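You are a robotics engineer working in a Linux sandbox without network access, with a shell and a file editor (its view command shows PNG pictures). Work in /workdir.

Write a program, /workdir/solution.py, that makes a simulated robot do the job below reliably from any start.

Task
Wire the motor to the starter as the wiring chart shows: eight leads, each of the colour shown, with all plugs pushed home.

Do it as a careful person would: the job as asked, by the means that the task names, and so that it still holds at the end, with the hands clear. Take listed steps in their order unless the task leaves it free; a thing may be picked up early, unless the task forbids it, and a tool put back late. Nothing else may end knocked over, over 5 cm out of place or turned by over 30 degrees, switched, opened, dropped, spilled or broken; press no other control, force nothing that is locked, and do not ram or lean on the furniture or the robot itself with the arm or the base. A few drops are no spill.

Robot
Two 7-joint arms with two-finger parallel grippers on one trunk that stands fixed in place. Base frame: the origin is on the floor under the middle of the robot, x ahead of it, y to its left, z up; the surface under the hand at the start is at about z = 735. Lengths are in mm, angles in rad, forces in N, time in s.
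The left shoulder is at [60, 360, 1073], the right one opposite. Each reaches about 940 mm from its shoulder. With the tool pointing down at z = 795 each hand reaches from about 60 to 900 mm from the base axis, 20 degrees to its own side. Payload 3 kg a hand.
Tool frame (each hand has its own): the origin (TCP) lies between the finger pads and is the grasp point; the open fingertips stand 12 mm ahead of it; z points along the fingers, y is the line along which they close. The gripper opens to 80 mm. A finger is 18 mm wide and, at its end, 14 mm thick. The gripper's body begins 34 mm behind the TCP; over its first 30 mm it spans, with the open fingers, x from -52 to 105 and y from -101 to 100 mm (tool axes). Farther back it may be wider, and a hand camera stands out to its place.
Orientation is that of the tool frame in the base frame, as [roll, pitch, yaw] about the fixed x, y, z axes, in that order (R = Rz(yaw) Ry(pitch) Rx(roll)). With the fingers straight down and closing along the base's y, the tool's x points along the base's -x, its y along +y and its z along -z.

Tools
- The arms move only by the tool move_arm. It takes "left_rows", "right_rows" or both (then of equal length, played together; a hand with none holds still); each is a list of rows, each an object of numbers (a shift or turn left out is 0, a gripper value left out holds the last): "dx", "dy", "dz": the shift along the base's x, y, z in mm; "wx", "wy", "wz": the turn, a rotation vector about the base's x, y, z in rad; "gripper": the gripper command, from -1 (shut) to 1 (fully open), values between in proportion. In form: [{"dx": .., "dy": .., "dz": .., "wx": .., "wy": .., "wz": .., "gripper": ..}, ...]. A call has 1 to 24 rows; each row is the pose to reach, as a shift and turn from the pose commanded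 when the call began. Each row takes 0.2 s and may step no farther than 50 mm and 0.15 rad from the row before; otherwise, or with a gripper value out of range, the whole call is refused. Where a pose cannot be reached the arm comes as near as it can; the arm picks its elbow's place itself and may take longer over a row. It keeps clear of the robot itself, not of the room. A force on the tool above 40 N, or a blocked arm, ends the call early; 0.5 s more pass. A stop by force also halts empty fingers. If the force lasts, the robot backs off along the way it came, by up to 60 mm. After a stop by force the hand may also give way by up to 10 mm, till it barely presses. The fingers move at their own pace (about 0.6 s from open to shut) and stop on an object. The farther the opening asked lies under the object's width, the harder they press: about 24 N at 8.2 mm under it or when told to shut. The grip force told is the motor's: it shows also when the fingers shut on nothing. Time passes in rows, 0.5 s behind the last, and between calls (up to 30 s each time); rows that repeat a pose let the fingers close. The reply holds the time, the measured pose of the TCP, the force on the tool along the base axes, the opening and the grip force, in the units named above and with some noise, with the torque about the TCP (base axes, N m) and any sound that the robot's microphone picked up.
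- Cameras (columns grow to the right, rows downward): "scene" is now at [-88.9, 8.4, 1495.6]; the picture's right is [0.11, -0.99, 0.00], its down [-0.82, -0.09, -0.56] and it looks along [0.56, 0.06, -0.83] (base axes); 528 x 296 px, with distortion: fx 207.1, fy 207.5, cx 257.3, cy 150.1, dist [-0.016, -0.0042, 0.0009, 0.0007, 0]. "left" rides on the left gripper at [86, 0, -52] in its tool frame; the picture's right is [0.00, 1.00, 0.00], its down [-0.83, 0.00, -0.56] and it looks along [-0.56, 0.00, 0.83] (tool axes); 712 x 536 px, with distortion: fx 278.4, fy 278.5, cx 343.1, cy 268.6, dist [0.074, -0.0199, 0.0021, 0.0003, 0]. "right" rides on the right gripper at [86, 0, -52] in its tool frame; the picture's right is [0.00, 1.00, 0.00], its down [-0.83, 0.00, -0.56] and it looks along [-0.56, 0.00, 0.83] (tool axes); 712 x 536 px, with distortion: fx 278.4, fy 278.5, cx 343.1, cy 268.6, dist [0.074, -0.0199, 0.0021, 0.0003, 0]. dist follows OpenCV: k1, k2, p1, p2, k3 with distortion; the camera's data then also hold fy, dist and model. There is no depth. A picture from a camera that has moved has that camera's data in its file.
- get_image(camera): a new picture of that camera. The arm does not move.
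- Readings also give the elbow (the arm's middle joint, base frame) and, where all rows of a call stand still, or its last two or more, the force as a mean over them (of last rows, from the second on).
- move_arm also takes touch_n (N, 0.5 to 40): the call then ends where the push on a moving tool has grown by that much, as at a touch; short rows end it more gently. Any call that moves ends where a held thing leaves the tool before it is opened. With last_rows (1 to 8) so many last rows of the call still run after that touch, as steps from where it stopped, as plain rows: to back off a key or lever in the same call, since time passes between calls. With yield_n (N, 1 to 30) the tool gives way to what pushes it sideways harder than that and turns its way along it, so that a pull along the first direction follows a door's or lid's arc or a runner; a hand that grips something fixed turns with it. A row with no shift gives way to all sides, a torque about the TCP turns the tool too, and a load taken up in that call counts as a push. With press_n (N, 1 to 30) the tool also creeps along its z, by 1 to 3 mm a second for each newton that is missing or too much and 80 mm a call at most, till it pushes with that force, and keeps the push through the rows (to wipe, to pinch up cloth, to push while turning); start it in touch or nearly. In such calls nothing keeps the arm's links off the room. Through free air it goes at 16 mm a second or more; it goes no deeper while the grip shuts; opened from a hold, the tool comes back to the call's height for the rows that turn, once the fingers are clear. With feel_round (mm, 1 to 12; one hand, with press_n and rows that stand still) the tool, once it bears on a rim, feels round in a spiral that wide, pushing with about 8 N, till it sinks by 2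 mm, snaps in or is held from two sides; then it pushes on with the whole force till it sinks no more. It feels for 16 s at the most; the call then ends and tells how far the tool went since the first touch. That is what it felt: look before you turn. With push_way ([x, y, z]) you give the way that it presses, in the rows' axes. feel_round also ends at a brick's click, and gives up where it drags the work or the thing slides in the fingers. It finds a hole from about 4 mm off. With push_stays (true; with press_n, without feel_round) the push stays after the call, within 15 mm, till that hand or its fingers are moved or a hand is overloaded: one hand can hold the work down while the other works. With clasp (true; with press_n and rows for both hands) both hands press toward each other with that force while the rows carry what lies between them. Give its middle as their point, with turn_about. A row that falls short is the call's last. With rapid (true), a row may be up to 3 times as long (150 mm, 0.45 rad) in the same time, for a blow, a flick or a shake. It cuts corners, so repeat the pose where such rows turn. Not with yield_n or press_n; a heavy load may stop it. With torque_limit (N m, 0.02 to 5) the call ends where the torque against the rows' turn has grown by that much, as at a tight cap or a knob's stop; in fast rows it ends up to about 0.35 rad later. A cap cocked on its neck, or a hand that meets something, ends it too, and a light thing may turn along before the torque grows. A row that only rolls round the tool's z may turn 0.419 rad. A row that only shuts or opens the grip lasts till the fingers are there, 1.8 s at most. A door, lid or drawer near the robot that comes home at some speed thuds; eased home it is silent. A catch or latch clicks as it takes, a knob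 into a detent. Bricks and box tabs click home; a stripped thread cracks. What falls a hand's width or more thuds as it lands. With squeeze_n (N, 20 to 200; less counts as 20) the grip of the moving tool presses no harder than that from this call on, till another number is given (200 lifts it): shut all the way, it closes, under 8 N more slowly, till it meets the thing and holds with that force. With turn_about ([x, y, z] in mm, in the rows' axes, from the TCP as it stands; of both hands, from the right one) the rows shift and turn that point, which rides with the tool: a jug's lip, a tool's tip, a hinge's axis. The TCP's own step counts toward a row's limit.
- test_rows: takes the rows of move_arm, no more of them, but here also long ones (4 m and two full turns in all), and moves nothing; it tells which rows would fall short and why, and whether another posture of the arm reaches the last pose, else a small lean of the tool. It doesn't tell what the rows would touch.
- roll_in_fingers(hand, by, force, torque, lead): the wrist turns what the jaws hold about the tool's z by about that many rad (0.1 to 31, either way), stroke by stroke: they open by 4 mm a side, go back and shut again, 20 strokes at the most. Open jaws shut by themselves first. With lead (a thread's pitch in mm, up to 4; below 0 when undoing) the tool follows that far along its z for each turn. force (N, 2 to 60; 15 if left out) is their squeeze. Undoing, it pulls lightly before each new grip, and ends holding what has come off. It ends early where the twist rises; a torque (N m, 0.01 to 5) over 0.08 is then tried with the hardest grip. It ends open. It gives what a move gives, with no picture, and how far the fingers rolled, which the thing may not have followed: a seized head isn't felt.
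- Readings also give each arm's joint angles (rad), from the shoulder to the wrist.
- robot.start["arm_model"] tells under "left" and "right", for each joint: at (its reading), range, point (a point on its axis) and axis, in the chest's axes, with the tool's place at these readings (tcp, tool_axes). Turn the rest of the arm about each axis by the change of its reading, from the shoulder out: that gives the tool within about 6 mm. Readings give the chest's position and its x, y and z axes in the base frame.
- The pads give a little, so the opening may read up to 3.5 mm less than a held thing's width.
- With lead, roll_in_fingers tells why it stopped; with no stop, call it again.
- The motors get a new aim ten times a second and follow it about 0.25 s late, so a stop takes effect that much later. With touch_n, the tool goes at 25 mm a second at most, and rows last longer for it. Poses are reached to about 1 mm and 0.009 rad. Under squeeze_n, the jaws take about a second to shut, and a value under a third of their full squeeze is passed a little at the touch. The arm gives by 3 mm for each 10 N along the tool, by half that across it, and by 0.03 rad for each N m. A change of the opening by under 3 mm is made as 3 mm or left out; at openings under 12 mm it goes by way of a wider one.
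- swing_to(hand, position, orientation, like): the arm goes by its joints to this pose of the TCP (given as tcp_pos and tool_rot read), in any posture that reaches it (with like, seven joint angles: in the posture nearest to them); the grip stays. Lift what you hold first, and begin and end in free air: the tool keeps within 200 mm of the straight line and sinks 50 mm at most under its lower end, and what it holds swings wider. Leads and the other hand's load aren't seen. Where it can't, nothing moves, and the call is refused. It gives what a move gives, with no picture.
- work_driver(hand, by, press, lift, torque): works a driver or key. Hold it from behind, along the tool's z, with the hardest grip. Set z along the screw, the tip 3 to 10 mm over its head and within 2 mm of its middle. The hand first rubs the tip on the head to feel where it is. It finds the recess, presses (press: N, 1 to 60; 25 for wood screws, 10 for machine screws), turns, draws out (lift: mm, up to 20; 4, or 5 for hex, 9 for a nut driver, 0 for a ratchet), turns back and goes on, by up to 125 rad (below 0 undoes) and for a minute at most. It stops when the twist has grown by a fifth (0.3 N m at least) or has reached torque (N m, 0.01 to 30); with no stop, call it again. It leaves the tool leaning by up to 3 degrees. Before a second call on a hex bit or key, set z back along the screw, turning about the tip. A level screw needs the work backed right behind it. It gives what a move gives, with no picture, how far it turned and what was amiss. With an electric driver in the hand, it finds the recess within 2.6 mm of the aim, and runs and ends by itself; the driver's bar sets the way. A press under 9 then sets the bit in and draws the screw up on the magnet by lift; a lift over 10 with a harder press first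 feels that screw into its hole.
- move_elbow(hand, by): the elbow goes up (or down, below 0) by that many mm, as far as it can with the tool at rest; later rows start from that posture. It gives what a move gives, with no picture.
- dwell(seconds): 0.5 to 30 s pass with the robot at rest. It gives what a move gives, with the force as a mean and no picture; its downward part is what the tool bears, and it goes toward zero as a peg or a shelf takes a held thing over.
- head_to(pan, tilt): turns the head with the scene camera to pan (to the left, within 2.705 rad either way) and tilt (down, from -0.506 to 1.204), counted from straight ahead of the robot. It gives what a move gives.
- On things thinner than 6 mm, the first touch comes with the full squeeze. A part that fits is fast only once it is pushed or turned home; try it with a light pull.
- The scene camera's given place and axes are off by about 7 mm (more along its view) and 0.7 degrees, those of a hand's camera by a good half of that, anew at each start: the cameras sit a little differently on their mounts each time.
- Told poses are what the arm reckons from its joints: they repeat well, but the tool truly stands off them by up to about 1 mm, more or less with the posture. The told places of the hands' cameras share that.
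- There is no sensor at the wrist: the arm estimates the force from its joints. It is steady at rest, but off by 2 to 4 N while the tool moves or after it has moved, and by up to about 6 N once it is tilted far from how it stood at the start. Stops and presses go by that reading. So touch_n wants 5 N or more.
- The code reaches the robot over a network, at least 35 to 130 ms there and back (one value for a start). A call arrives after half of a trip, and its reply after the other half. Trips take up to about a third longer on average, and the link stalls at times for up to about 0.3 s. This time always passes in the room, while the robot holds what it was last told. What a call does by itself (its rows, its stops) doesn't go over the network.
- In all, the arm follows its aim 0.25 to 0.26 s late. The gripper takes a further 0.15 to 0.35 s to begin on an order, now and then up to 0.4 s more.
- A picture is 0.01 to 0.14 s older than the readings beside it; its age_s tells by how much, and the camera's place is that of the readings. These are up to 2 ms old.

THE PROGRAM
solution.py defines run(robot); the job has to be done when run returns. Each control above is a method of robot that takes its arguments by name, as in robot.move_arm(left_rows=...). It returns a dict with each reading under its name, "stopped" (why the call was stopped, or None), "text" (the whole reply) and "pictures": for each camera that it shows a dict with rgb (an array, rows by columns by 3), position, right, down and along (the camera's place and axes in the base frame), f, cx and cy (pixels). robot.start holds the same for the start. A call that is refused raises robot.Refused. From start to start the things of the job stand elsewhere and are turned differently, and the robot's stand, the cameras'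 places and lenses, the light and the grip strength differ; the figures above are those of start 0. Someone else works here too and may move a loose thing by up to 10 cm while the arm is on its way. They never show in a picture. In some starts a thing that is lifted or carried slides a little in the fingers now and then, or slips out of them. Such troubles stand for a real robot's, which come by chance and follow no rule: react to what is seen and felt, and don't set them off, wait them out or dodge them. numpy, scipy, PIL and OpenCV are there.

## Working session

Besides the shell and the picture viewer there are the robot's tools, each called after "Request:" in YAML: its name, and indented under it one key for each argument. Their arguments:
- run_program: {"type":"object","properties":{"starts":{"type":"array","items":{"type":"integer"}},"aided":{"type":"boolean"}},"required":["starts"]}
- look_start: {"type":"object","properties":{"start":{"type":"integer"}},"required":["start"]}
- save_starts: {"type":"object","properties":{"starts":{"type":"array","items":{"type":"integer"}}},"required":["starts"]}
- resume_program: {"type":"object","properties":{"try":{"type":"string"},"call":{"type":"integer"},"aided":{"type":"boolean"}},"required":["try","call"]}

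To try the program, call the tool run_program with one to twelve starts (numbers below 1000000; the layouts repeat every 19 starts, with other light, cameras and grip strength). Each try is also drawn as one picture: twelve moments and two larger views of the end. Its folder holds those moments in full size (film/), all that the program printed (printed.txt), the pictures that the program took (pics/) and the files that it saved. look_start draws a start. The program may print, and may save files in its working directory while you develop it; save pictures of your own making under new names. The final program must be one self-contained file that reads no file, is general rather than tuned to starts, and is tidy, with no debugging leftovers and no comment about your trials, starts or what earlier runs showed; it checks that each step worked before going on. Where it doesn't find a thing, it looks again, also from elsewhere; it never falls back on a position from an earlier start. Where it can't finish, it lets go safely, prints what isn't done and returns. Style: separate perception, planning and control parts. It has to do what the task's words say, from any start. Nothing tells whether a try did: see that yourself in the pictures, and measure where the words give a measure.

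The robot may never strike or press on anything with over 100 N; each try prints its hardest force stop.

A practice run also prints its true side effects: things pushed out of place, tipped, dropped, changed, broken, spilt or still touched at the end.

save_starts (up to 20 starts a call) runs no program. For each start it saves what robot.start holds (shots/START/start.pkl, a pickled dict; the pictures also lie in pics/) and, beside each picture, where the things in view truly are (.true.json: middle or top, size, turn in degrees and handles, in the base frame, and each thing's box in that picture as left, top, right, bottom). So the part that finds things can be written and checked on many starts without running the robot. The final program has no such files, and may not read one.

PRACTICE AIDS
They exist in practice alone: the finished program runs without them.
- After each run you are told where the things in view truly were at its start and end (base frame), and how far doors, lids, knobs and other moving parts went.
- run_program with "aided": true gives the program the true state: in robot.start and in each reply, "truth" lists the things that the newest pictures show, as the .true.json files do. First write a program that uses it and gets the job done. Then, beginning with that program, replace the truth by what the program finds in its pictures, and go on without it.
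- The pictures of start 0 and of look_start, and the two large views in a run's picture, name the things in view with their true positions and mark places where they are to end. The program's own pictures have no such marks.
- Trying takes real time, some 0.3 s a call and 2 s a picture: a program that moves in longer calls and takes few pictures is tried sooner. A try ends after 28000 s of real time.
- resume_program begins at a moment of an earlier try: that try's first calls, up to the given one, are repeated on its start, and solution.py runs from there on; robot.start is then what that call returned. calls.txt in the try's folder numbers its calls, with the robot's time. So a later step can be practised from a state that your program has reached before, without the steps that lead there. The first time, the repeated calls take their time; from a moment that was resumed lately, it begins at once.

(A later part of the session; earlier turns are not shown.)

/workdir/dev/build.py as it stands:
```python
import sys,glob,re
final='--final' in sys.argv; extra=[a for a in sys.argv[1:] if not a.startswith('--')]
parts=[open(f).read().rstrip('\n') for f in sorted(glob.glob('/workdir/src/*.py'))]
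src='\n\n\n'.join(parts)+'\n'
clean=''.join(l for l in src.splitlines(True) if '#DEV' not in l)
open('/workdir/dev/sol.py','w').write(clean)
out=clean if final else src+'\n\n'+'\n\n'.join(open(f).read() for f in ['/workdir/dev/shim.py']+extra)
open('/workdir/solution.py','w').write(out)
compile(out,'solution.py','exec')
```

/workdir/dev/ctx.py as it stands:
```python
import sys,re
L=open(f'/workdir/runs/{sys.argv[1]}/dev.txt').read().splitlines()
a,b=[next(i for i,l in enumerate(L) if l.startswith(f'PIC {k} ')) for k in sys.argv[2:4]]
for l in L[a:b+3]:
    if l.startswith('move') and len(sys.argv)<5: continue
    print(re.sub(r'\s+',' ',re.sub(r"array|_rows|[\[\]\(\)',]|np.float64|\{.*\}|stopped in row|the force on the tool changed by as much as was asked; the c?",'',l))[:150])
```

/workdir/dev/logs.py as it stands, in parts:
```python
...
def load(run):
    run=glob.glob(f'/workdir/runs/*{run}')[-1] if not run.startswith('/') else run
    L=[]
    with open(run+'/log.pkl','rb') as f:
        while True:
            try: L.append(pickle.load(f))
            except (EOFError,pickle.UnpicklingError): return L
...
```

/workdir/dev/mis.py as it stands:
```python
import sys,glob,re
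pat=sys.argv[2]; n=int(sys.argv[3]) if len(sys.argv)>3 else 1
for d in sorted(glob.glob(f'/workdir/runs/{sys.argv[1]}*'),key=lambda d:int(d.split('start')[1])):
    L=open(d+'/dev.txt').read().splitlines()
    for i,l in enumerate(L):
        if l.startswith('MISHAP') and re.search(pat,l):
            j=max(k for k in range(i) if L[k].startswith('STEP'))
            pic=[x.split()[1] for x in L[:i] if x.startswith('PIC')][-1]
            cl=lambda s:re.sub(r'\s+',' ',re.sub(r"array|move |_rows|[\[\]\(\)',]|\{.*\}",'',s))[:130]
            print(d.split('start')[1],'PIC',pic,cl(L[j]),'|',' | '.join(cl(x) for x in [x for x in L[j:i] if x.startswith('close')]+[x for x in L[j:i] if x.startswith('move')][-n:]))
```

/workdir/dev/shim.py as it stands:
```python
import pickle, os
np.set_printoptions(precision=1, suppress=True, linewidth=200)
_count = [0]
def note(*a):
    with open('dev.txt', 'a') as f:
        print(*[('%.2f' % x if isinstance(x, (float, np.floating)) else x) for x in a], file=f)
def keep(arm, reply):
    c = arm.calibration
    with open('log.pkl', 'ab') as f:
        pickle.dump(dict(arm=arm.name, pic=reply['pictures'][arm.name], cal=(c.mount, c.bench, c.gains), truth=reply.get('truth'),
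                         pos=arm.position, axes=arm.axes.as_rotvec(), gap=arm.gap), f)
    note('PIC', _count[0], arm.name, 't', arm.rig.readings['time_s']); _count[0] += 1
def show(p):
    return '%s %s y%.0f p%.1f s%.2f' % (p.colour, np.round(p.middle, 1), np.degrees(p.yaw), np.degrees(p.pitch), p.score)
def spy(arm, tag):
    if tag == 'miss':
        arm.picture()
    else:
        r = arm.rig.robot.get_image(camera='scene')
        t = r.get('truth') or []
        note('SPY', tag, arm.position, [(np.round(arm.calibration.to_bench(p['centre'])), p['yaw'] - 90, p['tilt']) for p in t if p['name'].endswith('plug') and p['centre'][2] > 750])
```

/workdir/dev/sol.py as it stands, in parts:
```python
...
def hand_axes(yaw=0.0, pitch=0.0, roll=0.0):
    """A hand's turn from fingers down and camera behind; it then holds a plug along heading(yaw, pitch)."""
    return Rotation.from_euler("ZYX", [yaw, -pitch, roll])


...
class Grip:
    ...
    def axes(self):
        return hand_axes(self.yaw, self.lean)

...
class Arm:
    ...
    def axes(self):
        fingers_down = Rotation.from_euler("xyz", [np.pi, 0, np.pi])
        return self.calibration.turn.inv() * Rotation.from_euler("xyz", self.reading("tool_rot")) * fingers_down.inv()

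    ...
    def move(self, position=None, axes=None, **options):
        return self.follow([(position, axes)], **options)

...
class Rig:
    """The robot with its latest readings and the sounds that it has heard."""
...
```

```bash
cd /workdir && grep -n -B3 -A7 "MISHAP the right hand did not" runs/015_start10/dev.txt | sed 's/array//g; s/_rows//g; s/np.float64//g' | cut -c1-170 | head -30; python3 dev/mis.py 015 "." 0 | cut -c1-150 | awk '{print}' | head -40; grep -h "Trying again" runs/015_*/printed.txt | sort | uniq -c
```

```text
101-shut 10.50 36.90
102-move ['right'] [([-79.3,  24.8,  43.4])]  0 {} 132.30
103-move ['right'] [([-54.4,  89.4, 418.7])]  0 {} 135.90
104:MISHAP the right hand did not get where it was sent
105-move ['right'] [([-54. ,  89.5, 417.3])]  0 {} 136.70
106-move ['right'] [([-54.6,  88.2, 420.2])]  0 {} 137.60
107-move ['right'] [([-54.9,  88.6, 229.2])]  0 {'touch_n': 8} 145.90
108-move ['right'] [([-54.8,  88.5,  38.6])]  0 {'touch_n': 8} 154.30
109-move ['right'] [([-54.7,  88.6,  13.9])]  0 {'touch_n': 8} 155.90
110-move ['right'] [([-54.9,  88.6,  14.7])]  0 {} 157.30
111-move ['right'] [([-55.1,  88.2,  43.8])]  0 {} 158.60
--
809-move ['right'] [([-151.8, -428.6,   43.3])]  0 {} 934.10
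810-move ['right'] [([ -86.9, -353.4,  449.9])]  0 {} 938.00
811-move ['right'] [([-136.6,   49.5,  449.7])]  0 {} 941.60
812:MISHAP the right hand did not get where it was sent
813-move ['right'] [([-136.7,   49.3,  449.9])]  0 {} 942.50
814-move ['right'] [([-136.7,   49.3,  449.9])]  0 {} 943.30
815-move ['right'] [([-136.7,   49. ,  260.1])]  0 {'touch_n': 8} 953.70
816-move ['right'] [([-137.1,   49.2,   69.8])]  0 {'touch_n': 8} 962.00
817-move ['right'] [([-136.5,   50. ,   19.5])] stopped in row 7 (right hand): the force on the tool changed by as much as was asked; the  0 {'touch_n': 8} 965.20
818-move ['right'] [([-136.7,   50.2,   19.5])]  0 {} 966.70
819-move ['right'] [([-137.1,   49.5,   48.2])]  0 {} 967.90
1 PIC 33 STEP -1 white -73.5 -99. 6. y-15 p0.0 s1.13 -> None -85. -569. 40. cost 6.78 | close white -79.8 -97.8 6. y-18 p-0.0 s0.98 crowd 0.00 back 3.
1 PIC 152 STEP -1 yellow -154.5 -460.5 6. y-7 p0.0 s1.19 -> 12 -80. -142. 140. cost 0.77 | close yellow -158.3 -459.6 6. y-7 p0.0 s0.63 crowd 0.00 bac
1 PIC 158 STEP 1 yellow -127.5 57. 6. y0 p0.0 s0.97 -> None -85. 367. 40. cost 6.69 | right -190.4 -150.4 245.1 0 856.00 | right -292.4 -639.8 324.6 0
1 PIC 204 STEP -1 red -78. -573. 6. y7 p0.0 s1.17 -> 11 -80. -112. 140. cost 0.91 | close red -81.3 -571.9 6.4 y5 p-3.1 s0.67 crowd 0.00 back 3.00 lea
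2 PIC 80 STEP 1 blue -157.5 61.5 6. y75 p0.0 s1.14 -> 4 cost 2.00 | close blue -157.8 64.2 6. y78 p0.0 s0.71 crowd 0.14 back 3.00 lean 0.00 | right -1
2 PIC 86 STEP -1 blue -157.5 61.5 6. y75 p0.0 s1.13 -> 4 cost 3.87 | close blue -158.5 63.9 6. y78 p0.0 s0.77 crowd 0.15 back 3.00 lean 0.00 | left -1
2 PIC 92 STEP 1 blue -157.5 61.5 6. y75 p0.0 s1.13 -> 4 cost 6.50 | close blue -157.5 64.2 6. y78 p0.0 s0.72 crowd 0.15 back 3.00 lean 0.00 | right -1
2 PIC 98 STEP -1 blue -157.5 61.5 6. y75 p0.0 s1.12 -> 4 cost 8.37 | close blue -158.2 64. 6. y77 p0.0 s0.76 crowd 0.15 back 3.00 lean 0.00 | left -19
3 PIC 165 STEP -1 white -78. -571.5 6. y0 p0.0 s1.26 -> 15 -80. -232. 140. cost 0.00 | close white -81. -567.7 6.7 y-0 p-3.5 s0.98 crowd 0.00 back 3.0
4 PIC 165 STEP -1 yellow -102. -457.5 6. y-7 p0.0 s1.23 -> 12 -80. -142. 140. cost 0.40 | close yellow -104.4 -457.3 6. y-7 p-0.0 s0.68 crowd 0.00 bac
5 PIC 61 STEP 1 red -78. -295.5 6. y0 p0.0 s1.16 -> 5 -80. 82. 140. cost 0.91 | close red -83.2 -297.5 7.6 y1 p-6.5 s0.71 crowd 0.00 back 3.00 lean 0.
5 PIC 128 STEP -1 yellow -156. -102. 6. y-75 p0.0 s0.90 -> 12 cost 2.34 | close yellow -157. -100.1 6. y-75 p0.0 s0.65 crowd 0.12 back 3.00 lean 0.00 
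5 PIC 177 STEP -1 yellow -52.5 -448.5 6. y7 p0.0 s1.22 -> 9 -80. -52. 140. cost 0.98 | close yellow -56.7 -448.5 6. y8 p0.0 s0.62 crowd 0.00 back 3.00
7 PIC 27 STEP 1 white -169.5 -18. 6. y22 p0.0 s1.20 -> None -85. 567. 40. cost 10.47 | close white -172.3 -19.8 6. y22 p0.0 s0.98 crowd 0.00 back 3.00
7 PIC 33 STEP 1 blue -154.5 -141. 6. y15 p0.0 s1.19 -> None -85. 567. 40. cost 10.67 | close blue -155.1 -140.9 6. y13 p0.0 s0.75 crowd 0.00 back 3.00
7 PIC 73 STEP -1 blue -66. 136.5 6. y7 p0.0 s1.23 -> 13 -80. -172. 140. cost 0.46 | close blue -69.7 136.9 6. y7 p0.0 s0.67 crowd 0.00 back 3.00 lean 
7 PIC 113 STEP 1 blue -40.5 192. 6. y7 p0.0 s0.96 -> 10 -80. -82. 140. cost 3.63 | close blue -41.2 193.5 6. y11 p-0.0 s0.70 crowd 0.15 back 7.00 lean
7 PIC 141 STEP -1 blue -39. 192. 6. y7 p0.0 s0.97 -> 10 -80. -82. 140. cost 5.69 | close blue -42.1 193. 6. y12 p-0.0 s0.62 crowd 0.16 back 6.00 lean 
7 PIC 147 STEP 1 blue -39. 192. 6. y7 p0.0 s0.95 -> 10 -80. -82. 140. cost 8.38 | close blue -41.5 193.1 6. y12 p0.0 s0.71 crowd 0.15 back 6.00 lean 0
7 PIC 153 STEP -1 blue -39. 192. 6. y7 p0.0 s0.95 -> 10 -80. -82. 140. cost 10.25 | close blue -41.9 192.8 6. y13 p0.0 s0.61 crowd 0.17 back 6.00 lean
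7 PIC 159 STEP 1 blue -39. 192. 6. y7 p0.0 s0.94 -> 10 -80. -82. 140. cost 12.91 | close blue -41.6 192.9 6. y13 p0.0 s0.70 crowd 0.13 back 7.00 lean 
7 PIC 201 STEP 1 blue -109.5 447. 6. y0 p0.0 s1.10 -> 10 -80. -82. 140. cost 2.04 | right -189.9 -150.1 245.5 0 992.00 | right -243.6 -490.6 324.6 0 9
7 PIC 207 STEP 1 blue -63. 445.5 6. y-30 p0.0 s1.19 -> 2 -80. 172. 140. cost 2.42 | close blue -66.8 446.6 6.9 y-32 p-4.0 s0.75 crowd 0.14 back 3.00 l
7 PIC 213 STEP 1 blue -63. 445.5 6. y-30 p0.0 s1.20 -> 2 -80. 172. 140. cost 5.42 | close blue -67.2 446.8 7.2 y-31 p-4.0 s0.74 crowd 0.15 back 3.00 l
7 PIC 219 STEP 1 blue -108. 447. 6. y0 p0.0 s1.11 -> 10 -80. -82. 140. cost 5.29 | right -189.7 -150.1 244.8 0 1049.20 | right -242.7 -490.5 325. 0 10
8 PIC 130 STEP -1 yellow -103.5 -426. 6. y-7 p0.0 s1.23 -> 12 -80. -142. 140. cost 0.77 | close yellow -108.2 -425.3 6. y-8 p-0.0 s0.66 crowd 0.00 bac
8 PIC 158 STEP -1 red -76.5 -465. 6. y0 p0.0 s1.15 -> 11 -80. -112. 140. cost 2.42 | close red -80.9 -464.3 6.5 y-1 p-5.2 s0.71 crowd 0.00 back 3.00 l
9 PIC 85 STEP -1 yellow -204. -46.5 6. y-98 p0.0 s1.15 -> 9 cost 0.00 | left -190.3 149.6 245.6 0 405.80 | left -192.1 459.5 324.2 0 409.00 | right -1
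9 PIC 173 STEP 1 blue -168. 73.5 6. y75 p0.0 s1.15 -> 4 cost 2.00 | close blue -169.3 75.8 6. y78 p-0.0 s0.75 crowd 0.22 back 3.00 lean 0.00 | right -
9 PIC 179 STEP -1 blue -166.5 78. 6. y75 p0.0 s1.16 -> 4 cost 4.08 | close blue -168.7 75.3 6. y79 p-0.0 s0.65 crowd 0.22 back 3.00 lean 0.00 | left -
9 PIC 185 STEP 1 blue -168. 72. 6. y75 p0.0 s1.16 -> 4 cost 6.50 | close blue -169.2 75.9 6. y78 p-0.0 s0.72 crowd 0.23 back 3.00 lean 0.00 | right -1
10 PIC 33 STEP -1 yellow -72. 24. 6. y0 p0.0 s1.19 -> None -85. -569. 40. cost 6.86 | close yellow -76.3 25.3 6. y3 p0.0 s0.59 crowd 0.00 back 3.00 le
10 PIC 170 STEP -1 yellow -147. -430.5 6. y-22 p0.0 s1.24 -> 12 -80. -142. 140. cost 0.40 | close yellow -149. -429.9 6. y-23 p-0.0 s0.64 crowd 0.00 b
12 PIC 107 STEP -1 red -78. -568.5 6. y0 p0.0 s1.19 -> 11 -80. -112. 140. cost 1.22 | close red -80.7 -567. 5.7 y-0 p-4.0 s0.76 crowd 0.00 back 3.00 l
12 PIC 129 STEP -1 blue -70.5 -375. 6. y0 p0.0 s1.19 -> 10 -80. -82. 140. cost 1.24 | close blue -73.9 -374.4 6. y-0 p0.0 s0.73 crowd 0.00 back 3.00 l
      2 Trying again: a blue plug is no longer where it was.
      1 Trying again: a white plug did not stay in its socket.
      1 Trying again: a white plug left the fingers.
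      1 Trying again: a yellow plug is no longer where it was.
     15 Trying again: something is in the fingers' way.
      2 Trying again: the left hand did not get where it was sent.
     13 Trying again: the right hand did not get where it was sent.
```

```bash
cd /workdir && python3 dev/ctx.py 015_start2 80 81 m | cut -c1-110 | head -8;  python3 dev/ctx.py 015_start9 173 174 m | cut -c1-110| head -8; python3 - <<'E'
import sys,pickle; sys.path.insert(0,'dev')
from sol import *
def pic(run,k):
    with open(f'runs/{run}/log.pkl','rb') as f:
        for _ in range(k+1): r=pickle.load(f)
    return r
T=[]
for run,k in (('015_start2',80),('015_start9',173),('015_start7',141),('015_start5',128),('015_start7',207),('015_start1',158)):
    r=pic(run,k); im=r['pic']['rgb'][:,:,::-1][40:440,130:560].astype(float); T.append(np.clip(im/np.percentile(im,99)*255,0,255).astype(np.uint8))
cv2.imwrite('tmp/s0.png',np.vstack([np.hstack(T[:3]),np.hstack(T[3:])]))
E
```

```text
PIC 80 left t 359.50
close blue -157.8 64.2 6. y78 p0.0 s0.71 crowd 0.14 back 3.00 lean 0.00
move left -158.2 60.5 37.1 0 360.90
move left -158.1 61.7 37. 0 361.70
move left -158.5 61.7 19.2 4 left hand: 0 363.40
MISHAP something is in the fingers way
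move left -158.5 61.6 19.1 0 364.60
move left -158.7 62. 48.5 0 365.90
PIC 173 left t 867.70
close blue -169.3 75.8 6. y78 p-0.0 s0.75 crowd 0.22 back 3.00 lean 0.00
move left -170.3 73.5 37. 0 869.40
move left -168.9 72.6 18.6 0 870.80
MISHAP something is in the fingers way
move left -169. 72.6 18.6 0 872.00
move left -169.6 72.9 46.4 0 873.20
move left -169.6 72.9 115.5 0 874.20
```

View /workdir/tmp/s0.png

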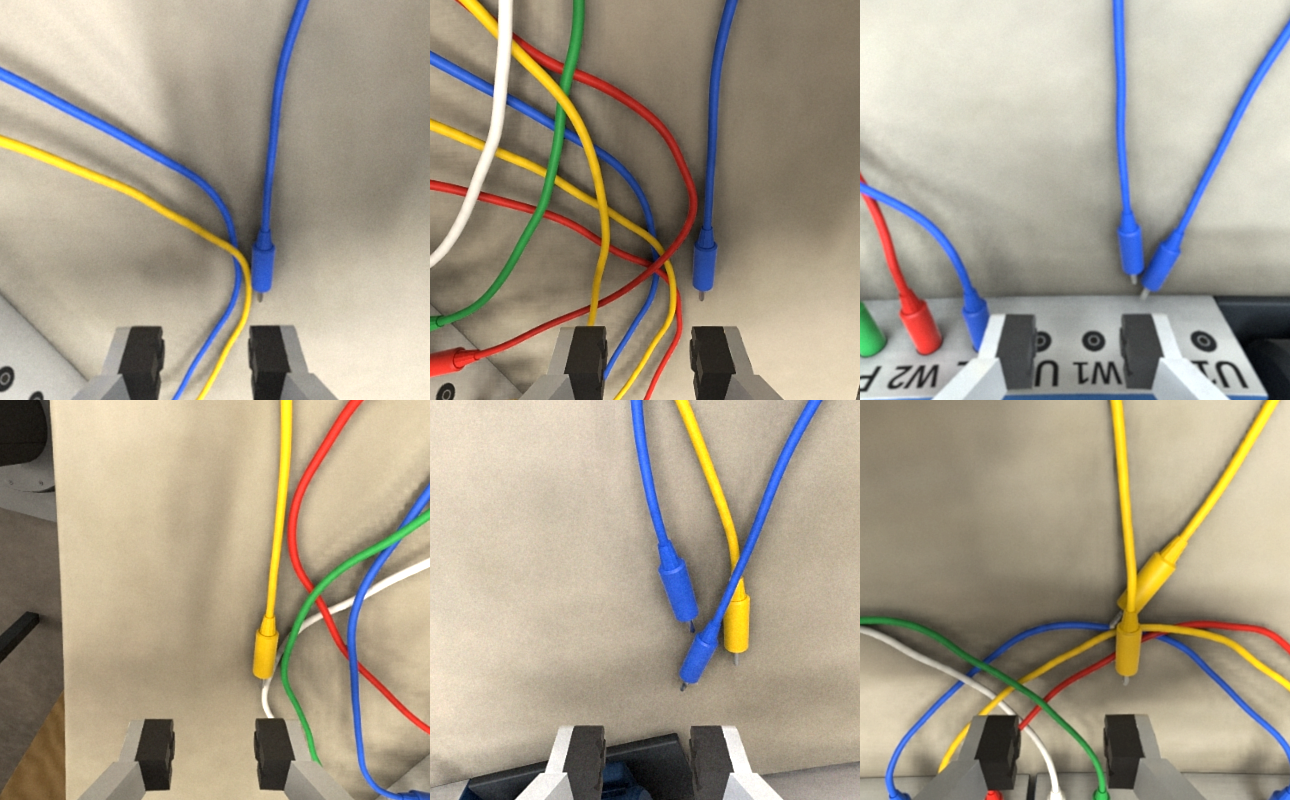

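```bash
cd /workdir && ls shots | tr '\n' ' '; python3 - <<'E'
import json,glob,numpy as np
for s in range(19):
    T=[]
    for f in glob.glob(f'shots/{s}/pics/*.true.json'):
        j=json.load(open(f)); T+= j if isinstance(j,list) else j.get('things',[])
    m=next((t for t in T if 'motor' in t['name']),None); st=next((t for t in T if 'starter' in t['name']),None)
    print(s, m and (m['centre'],m['yaw']), st and (st['centre'],st['yaw']))
E
grep -h "^cal left" runs/015_*/dev.txt | sed 's/.*array(\[\([^]]*\)\]), np.float64(\([^)]*\)).*/\1 \2/' | cut -c1-40; cat tmp/c6.py | head -40
```

```text
0 1 10 11 12 13 14 15 16 17 18 2 3 4 5 6 7 8 9 0 None None
1 None None
2 None None
3 None None
4 None None
5 None None
6 None None
7 None None
8 None None
9 None None
10 None None
11 None None
12 None None
13 None None
14 None None
15 None None
16 None None
17 None None
18 None None
572.1, 141. , 735.4 0.07696871486924536
672.5, 139.7, 735.9 0.1103188053542401
571.3, 139.3, 735.2 0.01856183926108345
722.9,  90.2, 735.2 0.1196317054954596
571.6, -10.8, 735.1 -0.19009500516634045
522. ,  39.9, 735.4 0.17161645887333907
572. , 139.7, 734.5 0.008238778756180398
623. ,  90. , 735.7 -0.00204233276280348
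622.9,  -9.4, 734.3 0.1560931377999947
622. ,  -9.1, 735.1 0.021837474589612393
671.6, 141. , 735.5 0.09923195266001773
572.5,  39.8, 735.3 -0.05348830225686349
import sys,time; sys.path.insert(0,'/workdir/dev')
from surv import *
np.set_printoptions(precision=1,suppress=True)
for run in ('013_start1','013_start7','013_start10','013_start12','013_start3'):
    L=load(run); pics,pl=surveys(run)[-1]; views=[view(L[k]) for k in pics]
    t=time.time(); T=sol.TableMap(views,(-400,0),(-660,660)); top=sol.find_table_top(views); leads=all_leads(T,top,pl); t1=time.time()
    c=sol.Calibration(*L[pics[0]]['cal'])
    P=sol.Planner(WIRES,[sol.Reach(s,c.to_bench([60,s*360,1073])) for s in (1,-1)],top); P.plugged=set(pl)
    s=P.next_step(T,leads,False); print(run,len(pl),s and (round(s.cost,1),s.side,s.plug and (s.plug.colour,s.plug.middle),s.grip,s.socket),'%.1f %.1f'%(t1-t,time.time()-t1))
```

```bash
cd /workdir && ls shots/3 shots/3/pics | head; python3 - <<'E'
import json,glob,numpy as np
for s in range(19):
    T=[]
    for f in glob.glob(f'shots/{s}/**/*.true.json',recursive=True):
        j=json.load(open(f))
        T+= j if isinstance(j,list) else next(v for v in j.values() if isinstance(v,list))
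    m=next((t for t in T if 'motor' in t['name']),None); st=next((t for t in T if 'starter' in t['name']),None)
    P=np.array([t['centre'] for t in T if t['name'].endswith('plug')])
    print(s, st and (st['centre'],st['yaw']), m and m['centre'], P.min(0)[:2],P.max(0)[:2])
E
```

```text
shots/3:
pics
start.pkl

shots/3/pics:
000_left.json
000_left.png
000_left.true.json
000_right.json
000_right.png
0 None None [ 395. -219.] [510. 382.]
1 None None [ 500. -320.] [628. 386.]
2 None None [ 439. -442.] [527. 303.]
3 None None [ 424. -317.] [467. 374.]
4 None None [ 450. -318.] [509. 383.]
5 None None [ 469. -359.] [572. 410.]
6 None None [ 505. -441.] [574. 311.]
7 None None [ 469. -481.] [579. 234.]
8 None None [ 523. -285.] [627. 384.]
9 None None [ 401. -397.] [513. 348.]
10 None None [ 425. -290.] [527. 393.]
11 None None [ 518. -373.] [609. 360.]
12 None None [ 558. -330.] [678. 408.]
13 None None [ 524. -330.] [625. 463.]
14 None None [ 400. -297.] [527. 393.]
15 None None [ 533. -395.] [626. 364.]
16 None None [ 447. -357.] [554. 416.]
17 None None [ 520. -437.] [574. 316.]
18 None None [ 514. -322.] [583. 372.]
```

```bash
cd /workdir && cat > tmp/e2.py <<'E'
def run(robot):
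    rig=Rig(robot); h=rig.right
    rig.left.move([380,680,325],hand_axes())
    first=True
    for x in (367,417,467,520,570):
      for roll,pitch in ((0,0),(20,0),(40,0),(40,20)):
        res=[]
        for z in (450,385):
            ax=hand_axes(0,np.radians(pitch),np.radians(roll))
            rows=[]
            ys=np.arange(40,460,20)
            for y in ys:
                rows.append(dict(zip(("dx","dy","dz","wx","wy","wz"),np.append(np.array([x,y,z])-h.position,(ax*h.axes.inv()).as_rotvec()).tolist())))
            t=robot.test_rows(right_rows=rows)['text']
            if first: print(t[:900]); first=False
            res.append(t[:260].replace('\n',' '))
        print(x,roll,pitch,ax.apply(Z).round(2),res[0][:150],'||',res[1][:60])
E
python3 dev/build.py tmp/e2.py
```

```text
(no output)
```

Request:
run_program:
  starts: [0]
  aided: true

```text
start 0: the program ran to its end; ended at 6 s after 41 calls; force stops 0; side effects: none; picture: runs/020_start0/film.png
truly, at the start (base frame, mm): red patch lead middle [355.0, 338.0, 739.0]; red plug middle [467.0, 382.0, 741.0], turned 94.0 degrees; red plug middle [471.0, 310.0, 741.0], turned 94.0 degrees; yellow patch lead middle [289.0, -204.0, 733.0]; yellow plug middle [395.0, -148.0, 741.0], turned 100.0 degrees; yellow plug middle [407.0, -219.0, 741.0], turned 100.0 degrees; blue patch lead middle [392.0, 290.0, 738.0]; blue plug middle [498.0, 344.0, 741.0], turned 99.0 degrees; blue plug middle [510.0, 273.0, 741.0], turned 99.0 degrees; yellow patch lead middle [374.0, 180.0, 738.0]; yellow plug middle [484.0, 227.0, 741.0], turned 96.0 degrees; yellow plug middle [491.0, 156.0, 741.0], turned 96.0 degrees; blue patch lead middle [323.0, -6.0, 737.0]; blue plug middle [410.0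, 78.0, 741.0], turned 116.0 degrees; blue plug middle [440.0, 12.0, 741.0], turned 116.0 degrees; red patch lead middle [401.0, -122.0, 738.0]
truly, at the end (base frame, mm): red patch lead middle [355.0, 338.0, 739.0]; red plug middle [467.0, 382.0, 741.0], turned 94.0 degrees; red plug middle [471.0, 310.0, 741.0], turned 94.0 degrees; yellow patch lead middle [289.0, -204.0, 733.0]; yellow plug middle [395.0, -148.0, 741.0], turned 100.0 degrees; yellow plug middle [407.0, -219.0, 741.0], turned 100.0 degrees; blue patch lead middle [392.0, 290.0, 738.0]; blue plug middle [498.0, 344.0, 741.0], turned 99.0 degrees; blue plug middle [510.0, 273.0, 741.0], turned 99.0 degrees; yellow patch lead middle [374.0, 180.0, 738.0]; yellow plug middle [484.0, 227.0, 741.0], turned 96.0 degrees; yellow plug middle [491.0, 156.0, 741.0], turned 96.0 degrees; blue patch lead middle [323.0, -6.0, 737.0]; blue plug middle [410.0, 78.0, 741.0], turned 116.0 degrees; blue plug middle [440.0, 12.0, 741.0], turned 116.0 degrees; red patch lead middle [401.0, -122.0, 738.0]
 14, 15, 16, 17, 18, 19, 20,
467 20 0 [ 0.  -0.3  0.9] right hand would fall short: row 16, 17, 18, 19, 20, 21 (row 16: the arm is stretched; short by 3.0 mm and 0.0 rad; no clear posture reaches the last  || right hand would fall short: row 18, 19, 20, 21 (row 18: the
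467 40 0 [ 0.  -0.6  0.8] right hand would fall short: row 20, 21 (row 20: the arm is stretched; short by 9.0 mm and 0.0 rad; no clear posture reaches the last pose from here) || right hand would fall short: row 21 (row 21: the arm is stre
467 40 20 [-0.3 -0.6  0.7] every row is in reach || every row is in reach
520 0 0 [0. 0. 1.] right hand would fall short: row 10, 11, 12, 13, 14, 15, 16, 17, 18, 19, 20, 21 (row 10: the arm is stretched; short by 9.0 mm and 0.0 rad; no clear p || right hand would fall short: row 12, 13, 14, 15, 16, 17, 18,
520 20 0 [ 0.  -0.3  0.9] right hand would fall short: row 15, 16, 17, 18, 19, 20, 21 (row 15: the arm is stretched; short by 21.0 mm and 0.0 rad; no clear posture reaches the  || right hand would fall short: row 16, 17, 18, 19, 20, 21 (row
520 40 0 [ 0.  -0.6  0.8] right hand would fall short: row 18, 19, 20, 21 (row 18: the arm is stretched; short by 4.0 mm and 0.0 rad; no clear posture reaches the last pose fro || right hand would fall short: row 20, 21 (row 20: the arm is 
520 40 20 [-0.3 -0.6  0.7] right hand would fall short: row 20, 21 (row 20: the arm is stretched; short by 10.0 mm and 0.0 rad; no clear posture reaches the last pose from here) || right hand would fall short: row 21 (row 21: the arm is stre
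570 0 0 [0. 0. 1.] right hand would fall short: row 8, 9, 10, 11, 12, 13, 14, 15, 16, 17, 18, 19, 20, 21 (row 8: the arm is stretched; short by 13.0 mm and 0.0 rad; no c || right hand would fall short: row 10, 11, 12, 13, 14, 15, 16,
570 20 0 [ 0.  -0.3  0.9] right hand would fall short: row 12, 13, 14, 15, 16, 17, 18, 19, 20, 21 (row 12: the arm is stretched; short by 5.0 mm and 0.0 rad; no clear posture r || right hand would fall short: row 14, 15, 16, 17, 18, 19, 20,
570 40 0 [ 0.  -0.6  0.8] right hand would fall short: row 16, 17, 18, 19, 20, 21 (row 16: the arm is stretched; short by 5.0 mm and 0.0 rad; no clear posture reaches the last  || right hand would fall short: row 18, 19, 20, 21 (row 18: the
570 40 20 [-0.3 -0.6  0.7] right hand would fall short: row 18, 19, 20, 21 (row 18: the arm is stretched; short by 4.0 mm and 0.0 rad; no clear posture reaches the last pose fro || right hand would fall short: row 19, 20, 21 (row 19: the arm
```

```bash
cd /workdir && grep -E "^[0-9]{3} " runs/020_start0/printed.txt | sed -E 's/right hand would fall short: row ([0-9]+)[0-9, ]*/\1 /g; s/\[[^]]*\]//' | cut -c1-110 | head -9
```

```text
367 0 0  15 (row 15: the arm is stretched; short by 14.0 mm and 0.0 rad; no clear posture reaches the  || 16 (
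367 20 0  19 (row 19: the arm is stretched; short by 9.0 mm and 0.0 rad; no clear posture reaches the last pos
367 40 0  every row is in reach || every row is in reach
367 40 20  every row is in reach || every row is in reach
417 0 0  14 (row 14: the arm is stretched; short by 20.0 mm and 0.0 rad; no clear posture reaches  || 15 
417 20 0  18 (row 18: the arm is stretched; short by 13.0 mm and 0.0 rad; no clear posture reaches the last po
417 40 0  every row is in reach || every row is in reach
417 40 20  every row is in reach || every row is in reach
467 0 0  12 (row 12: the arm is stretched; short by 10.0 mm and 0.0 rad; no clear posture  || 14 
```

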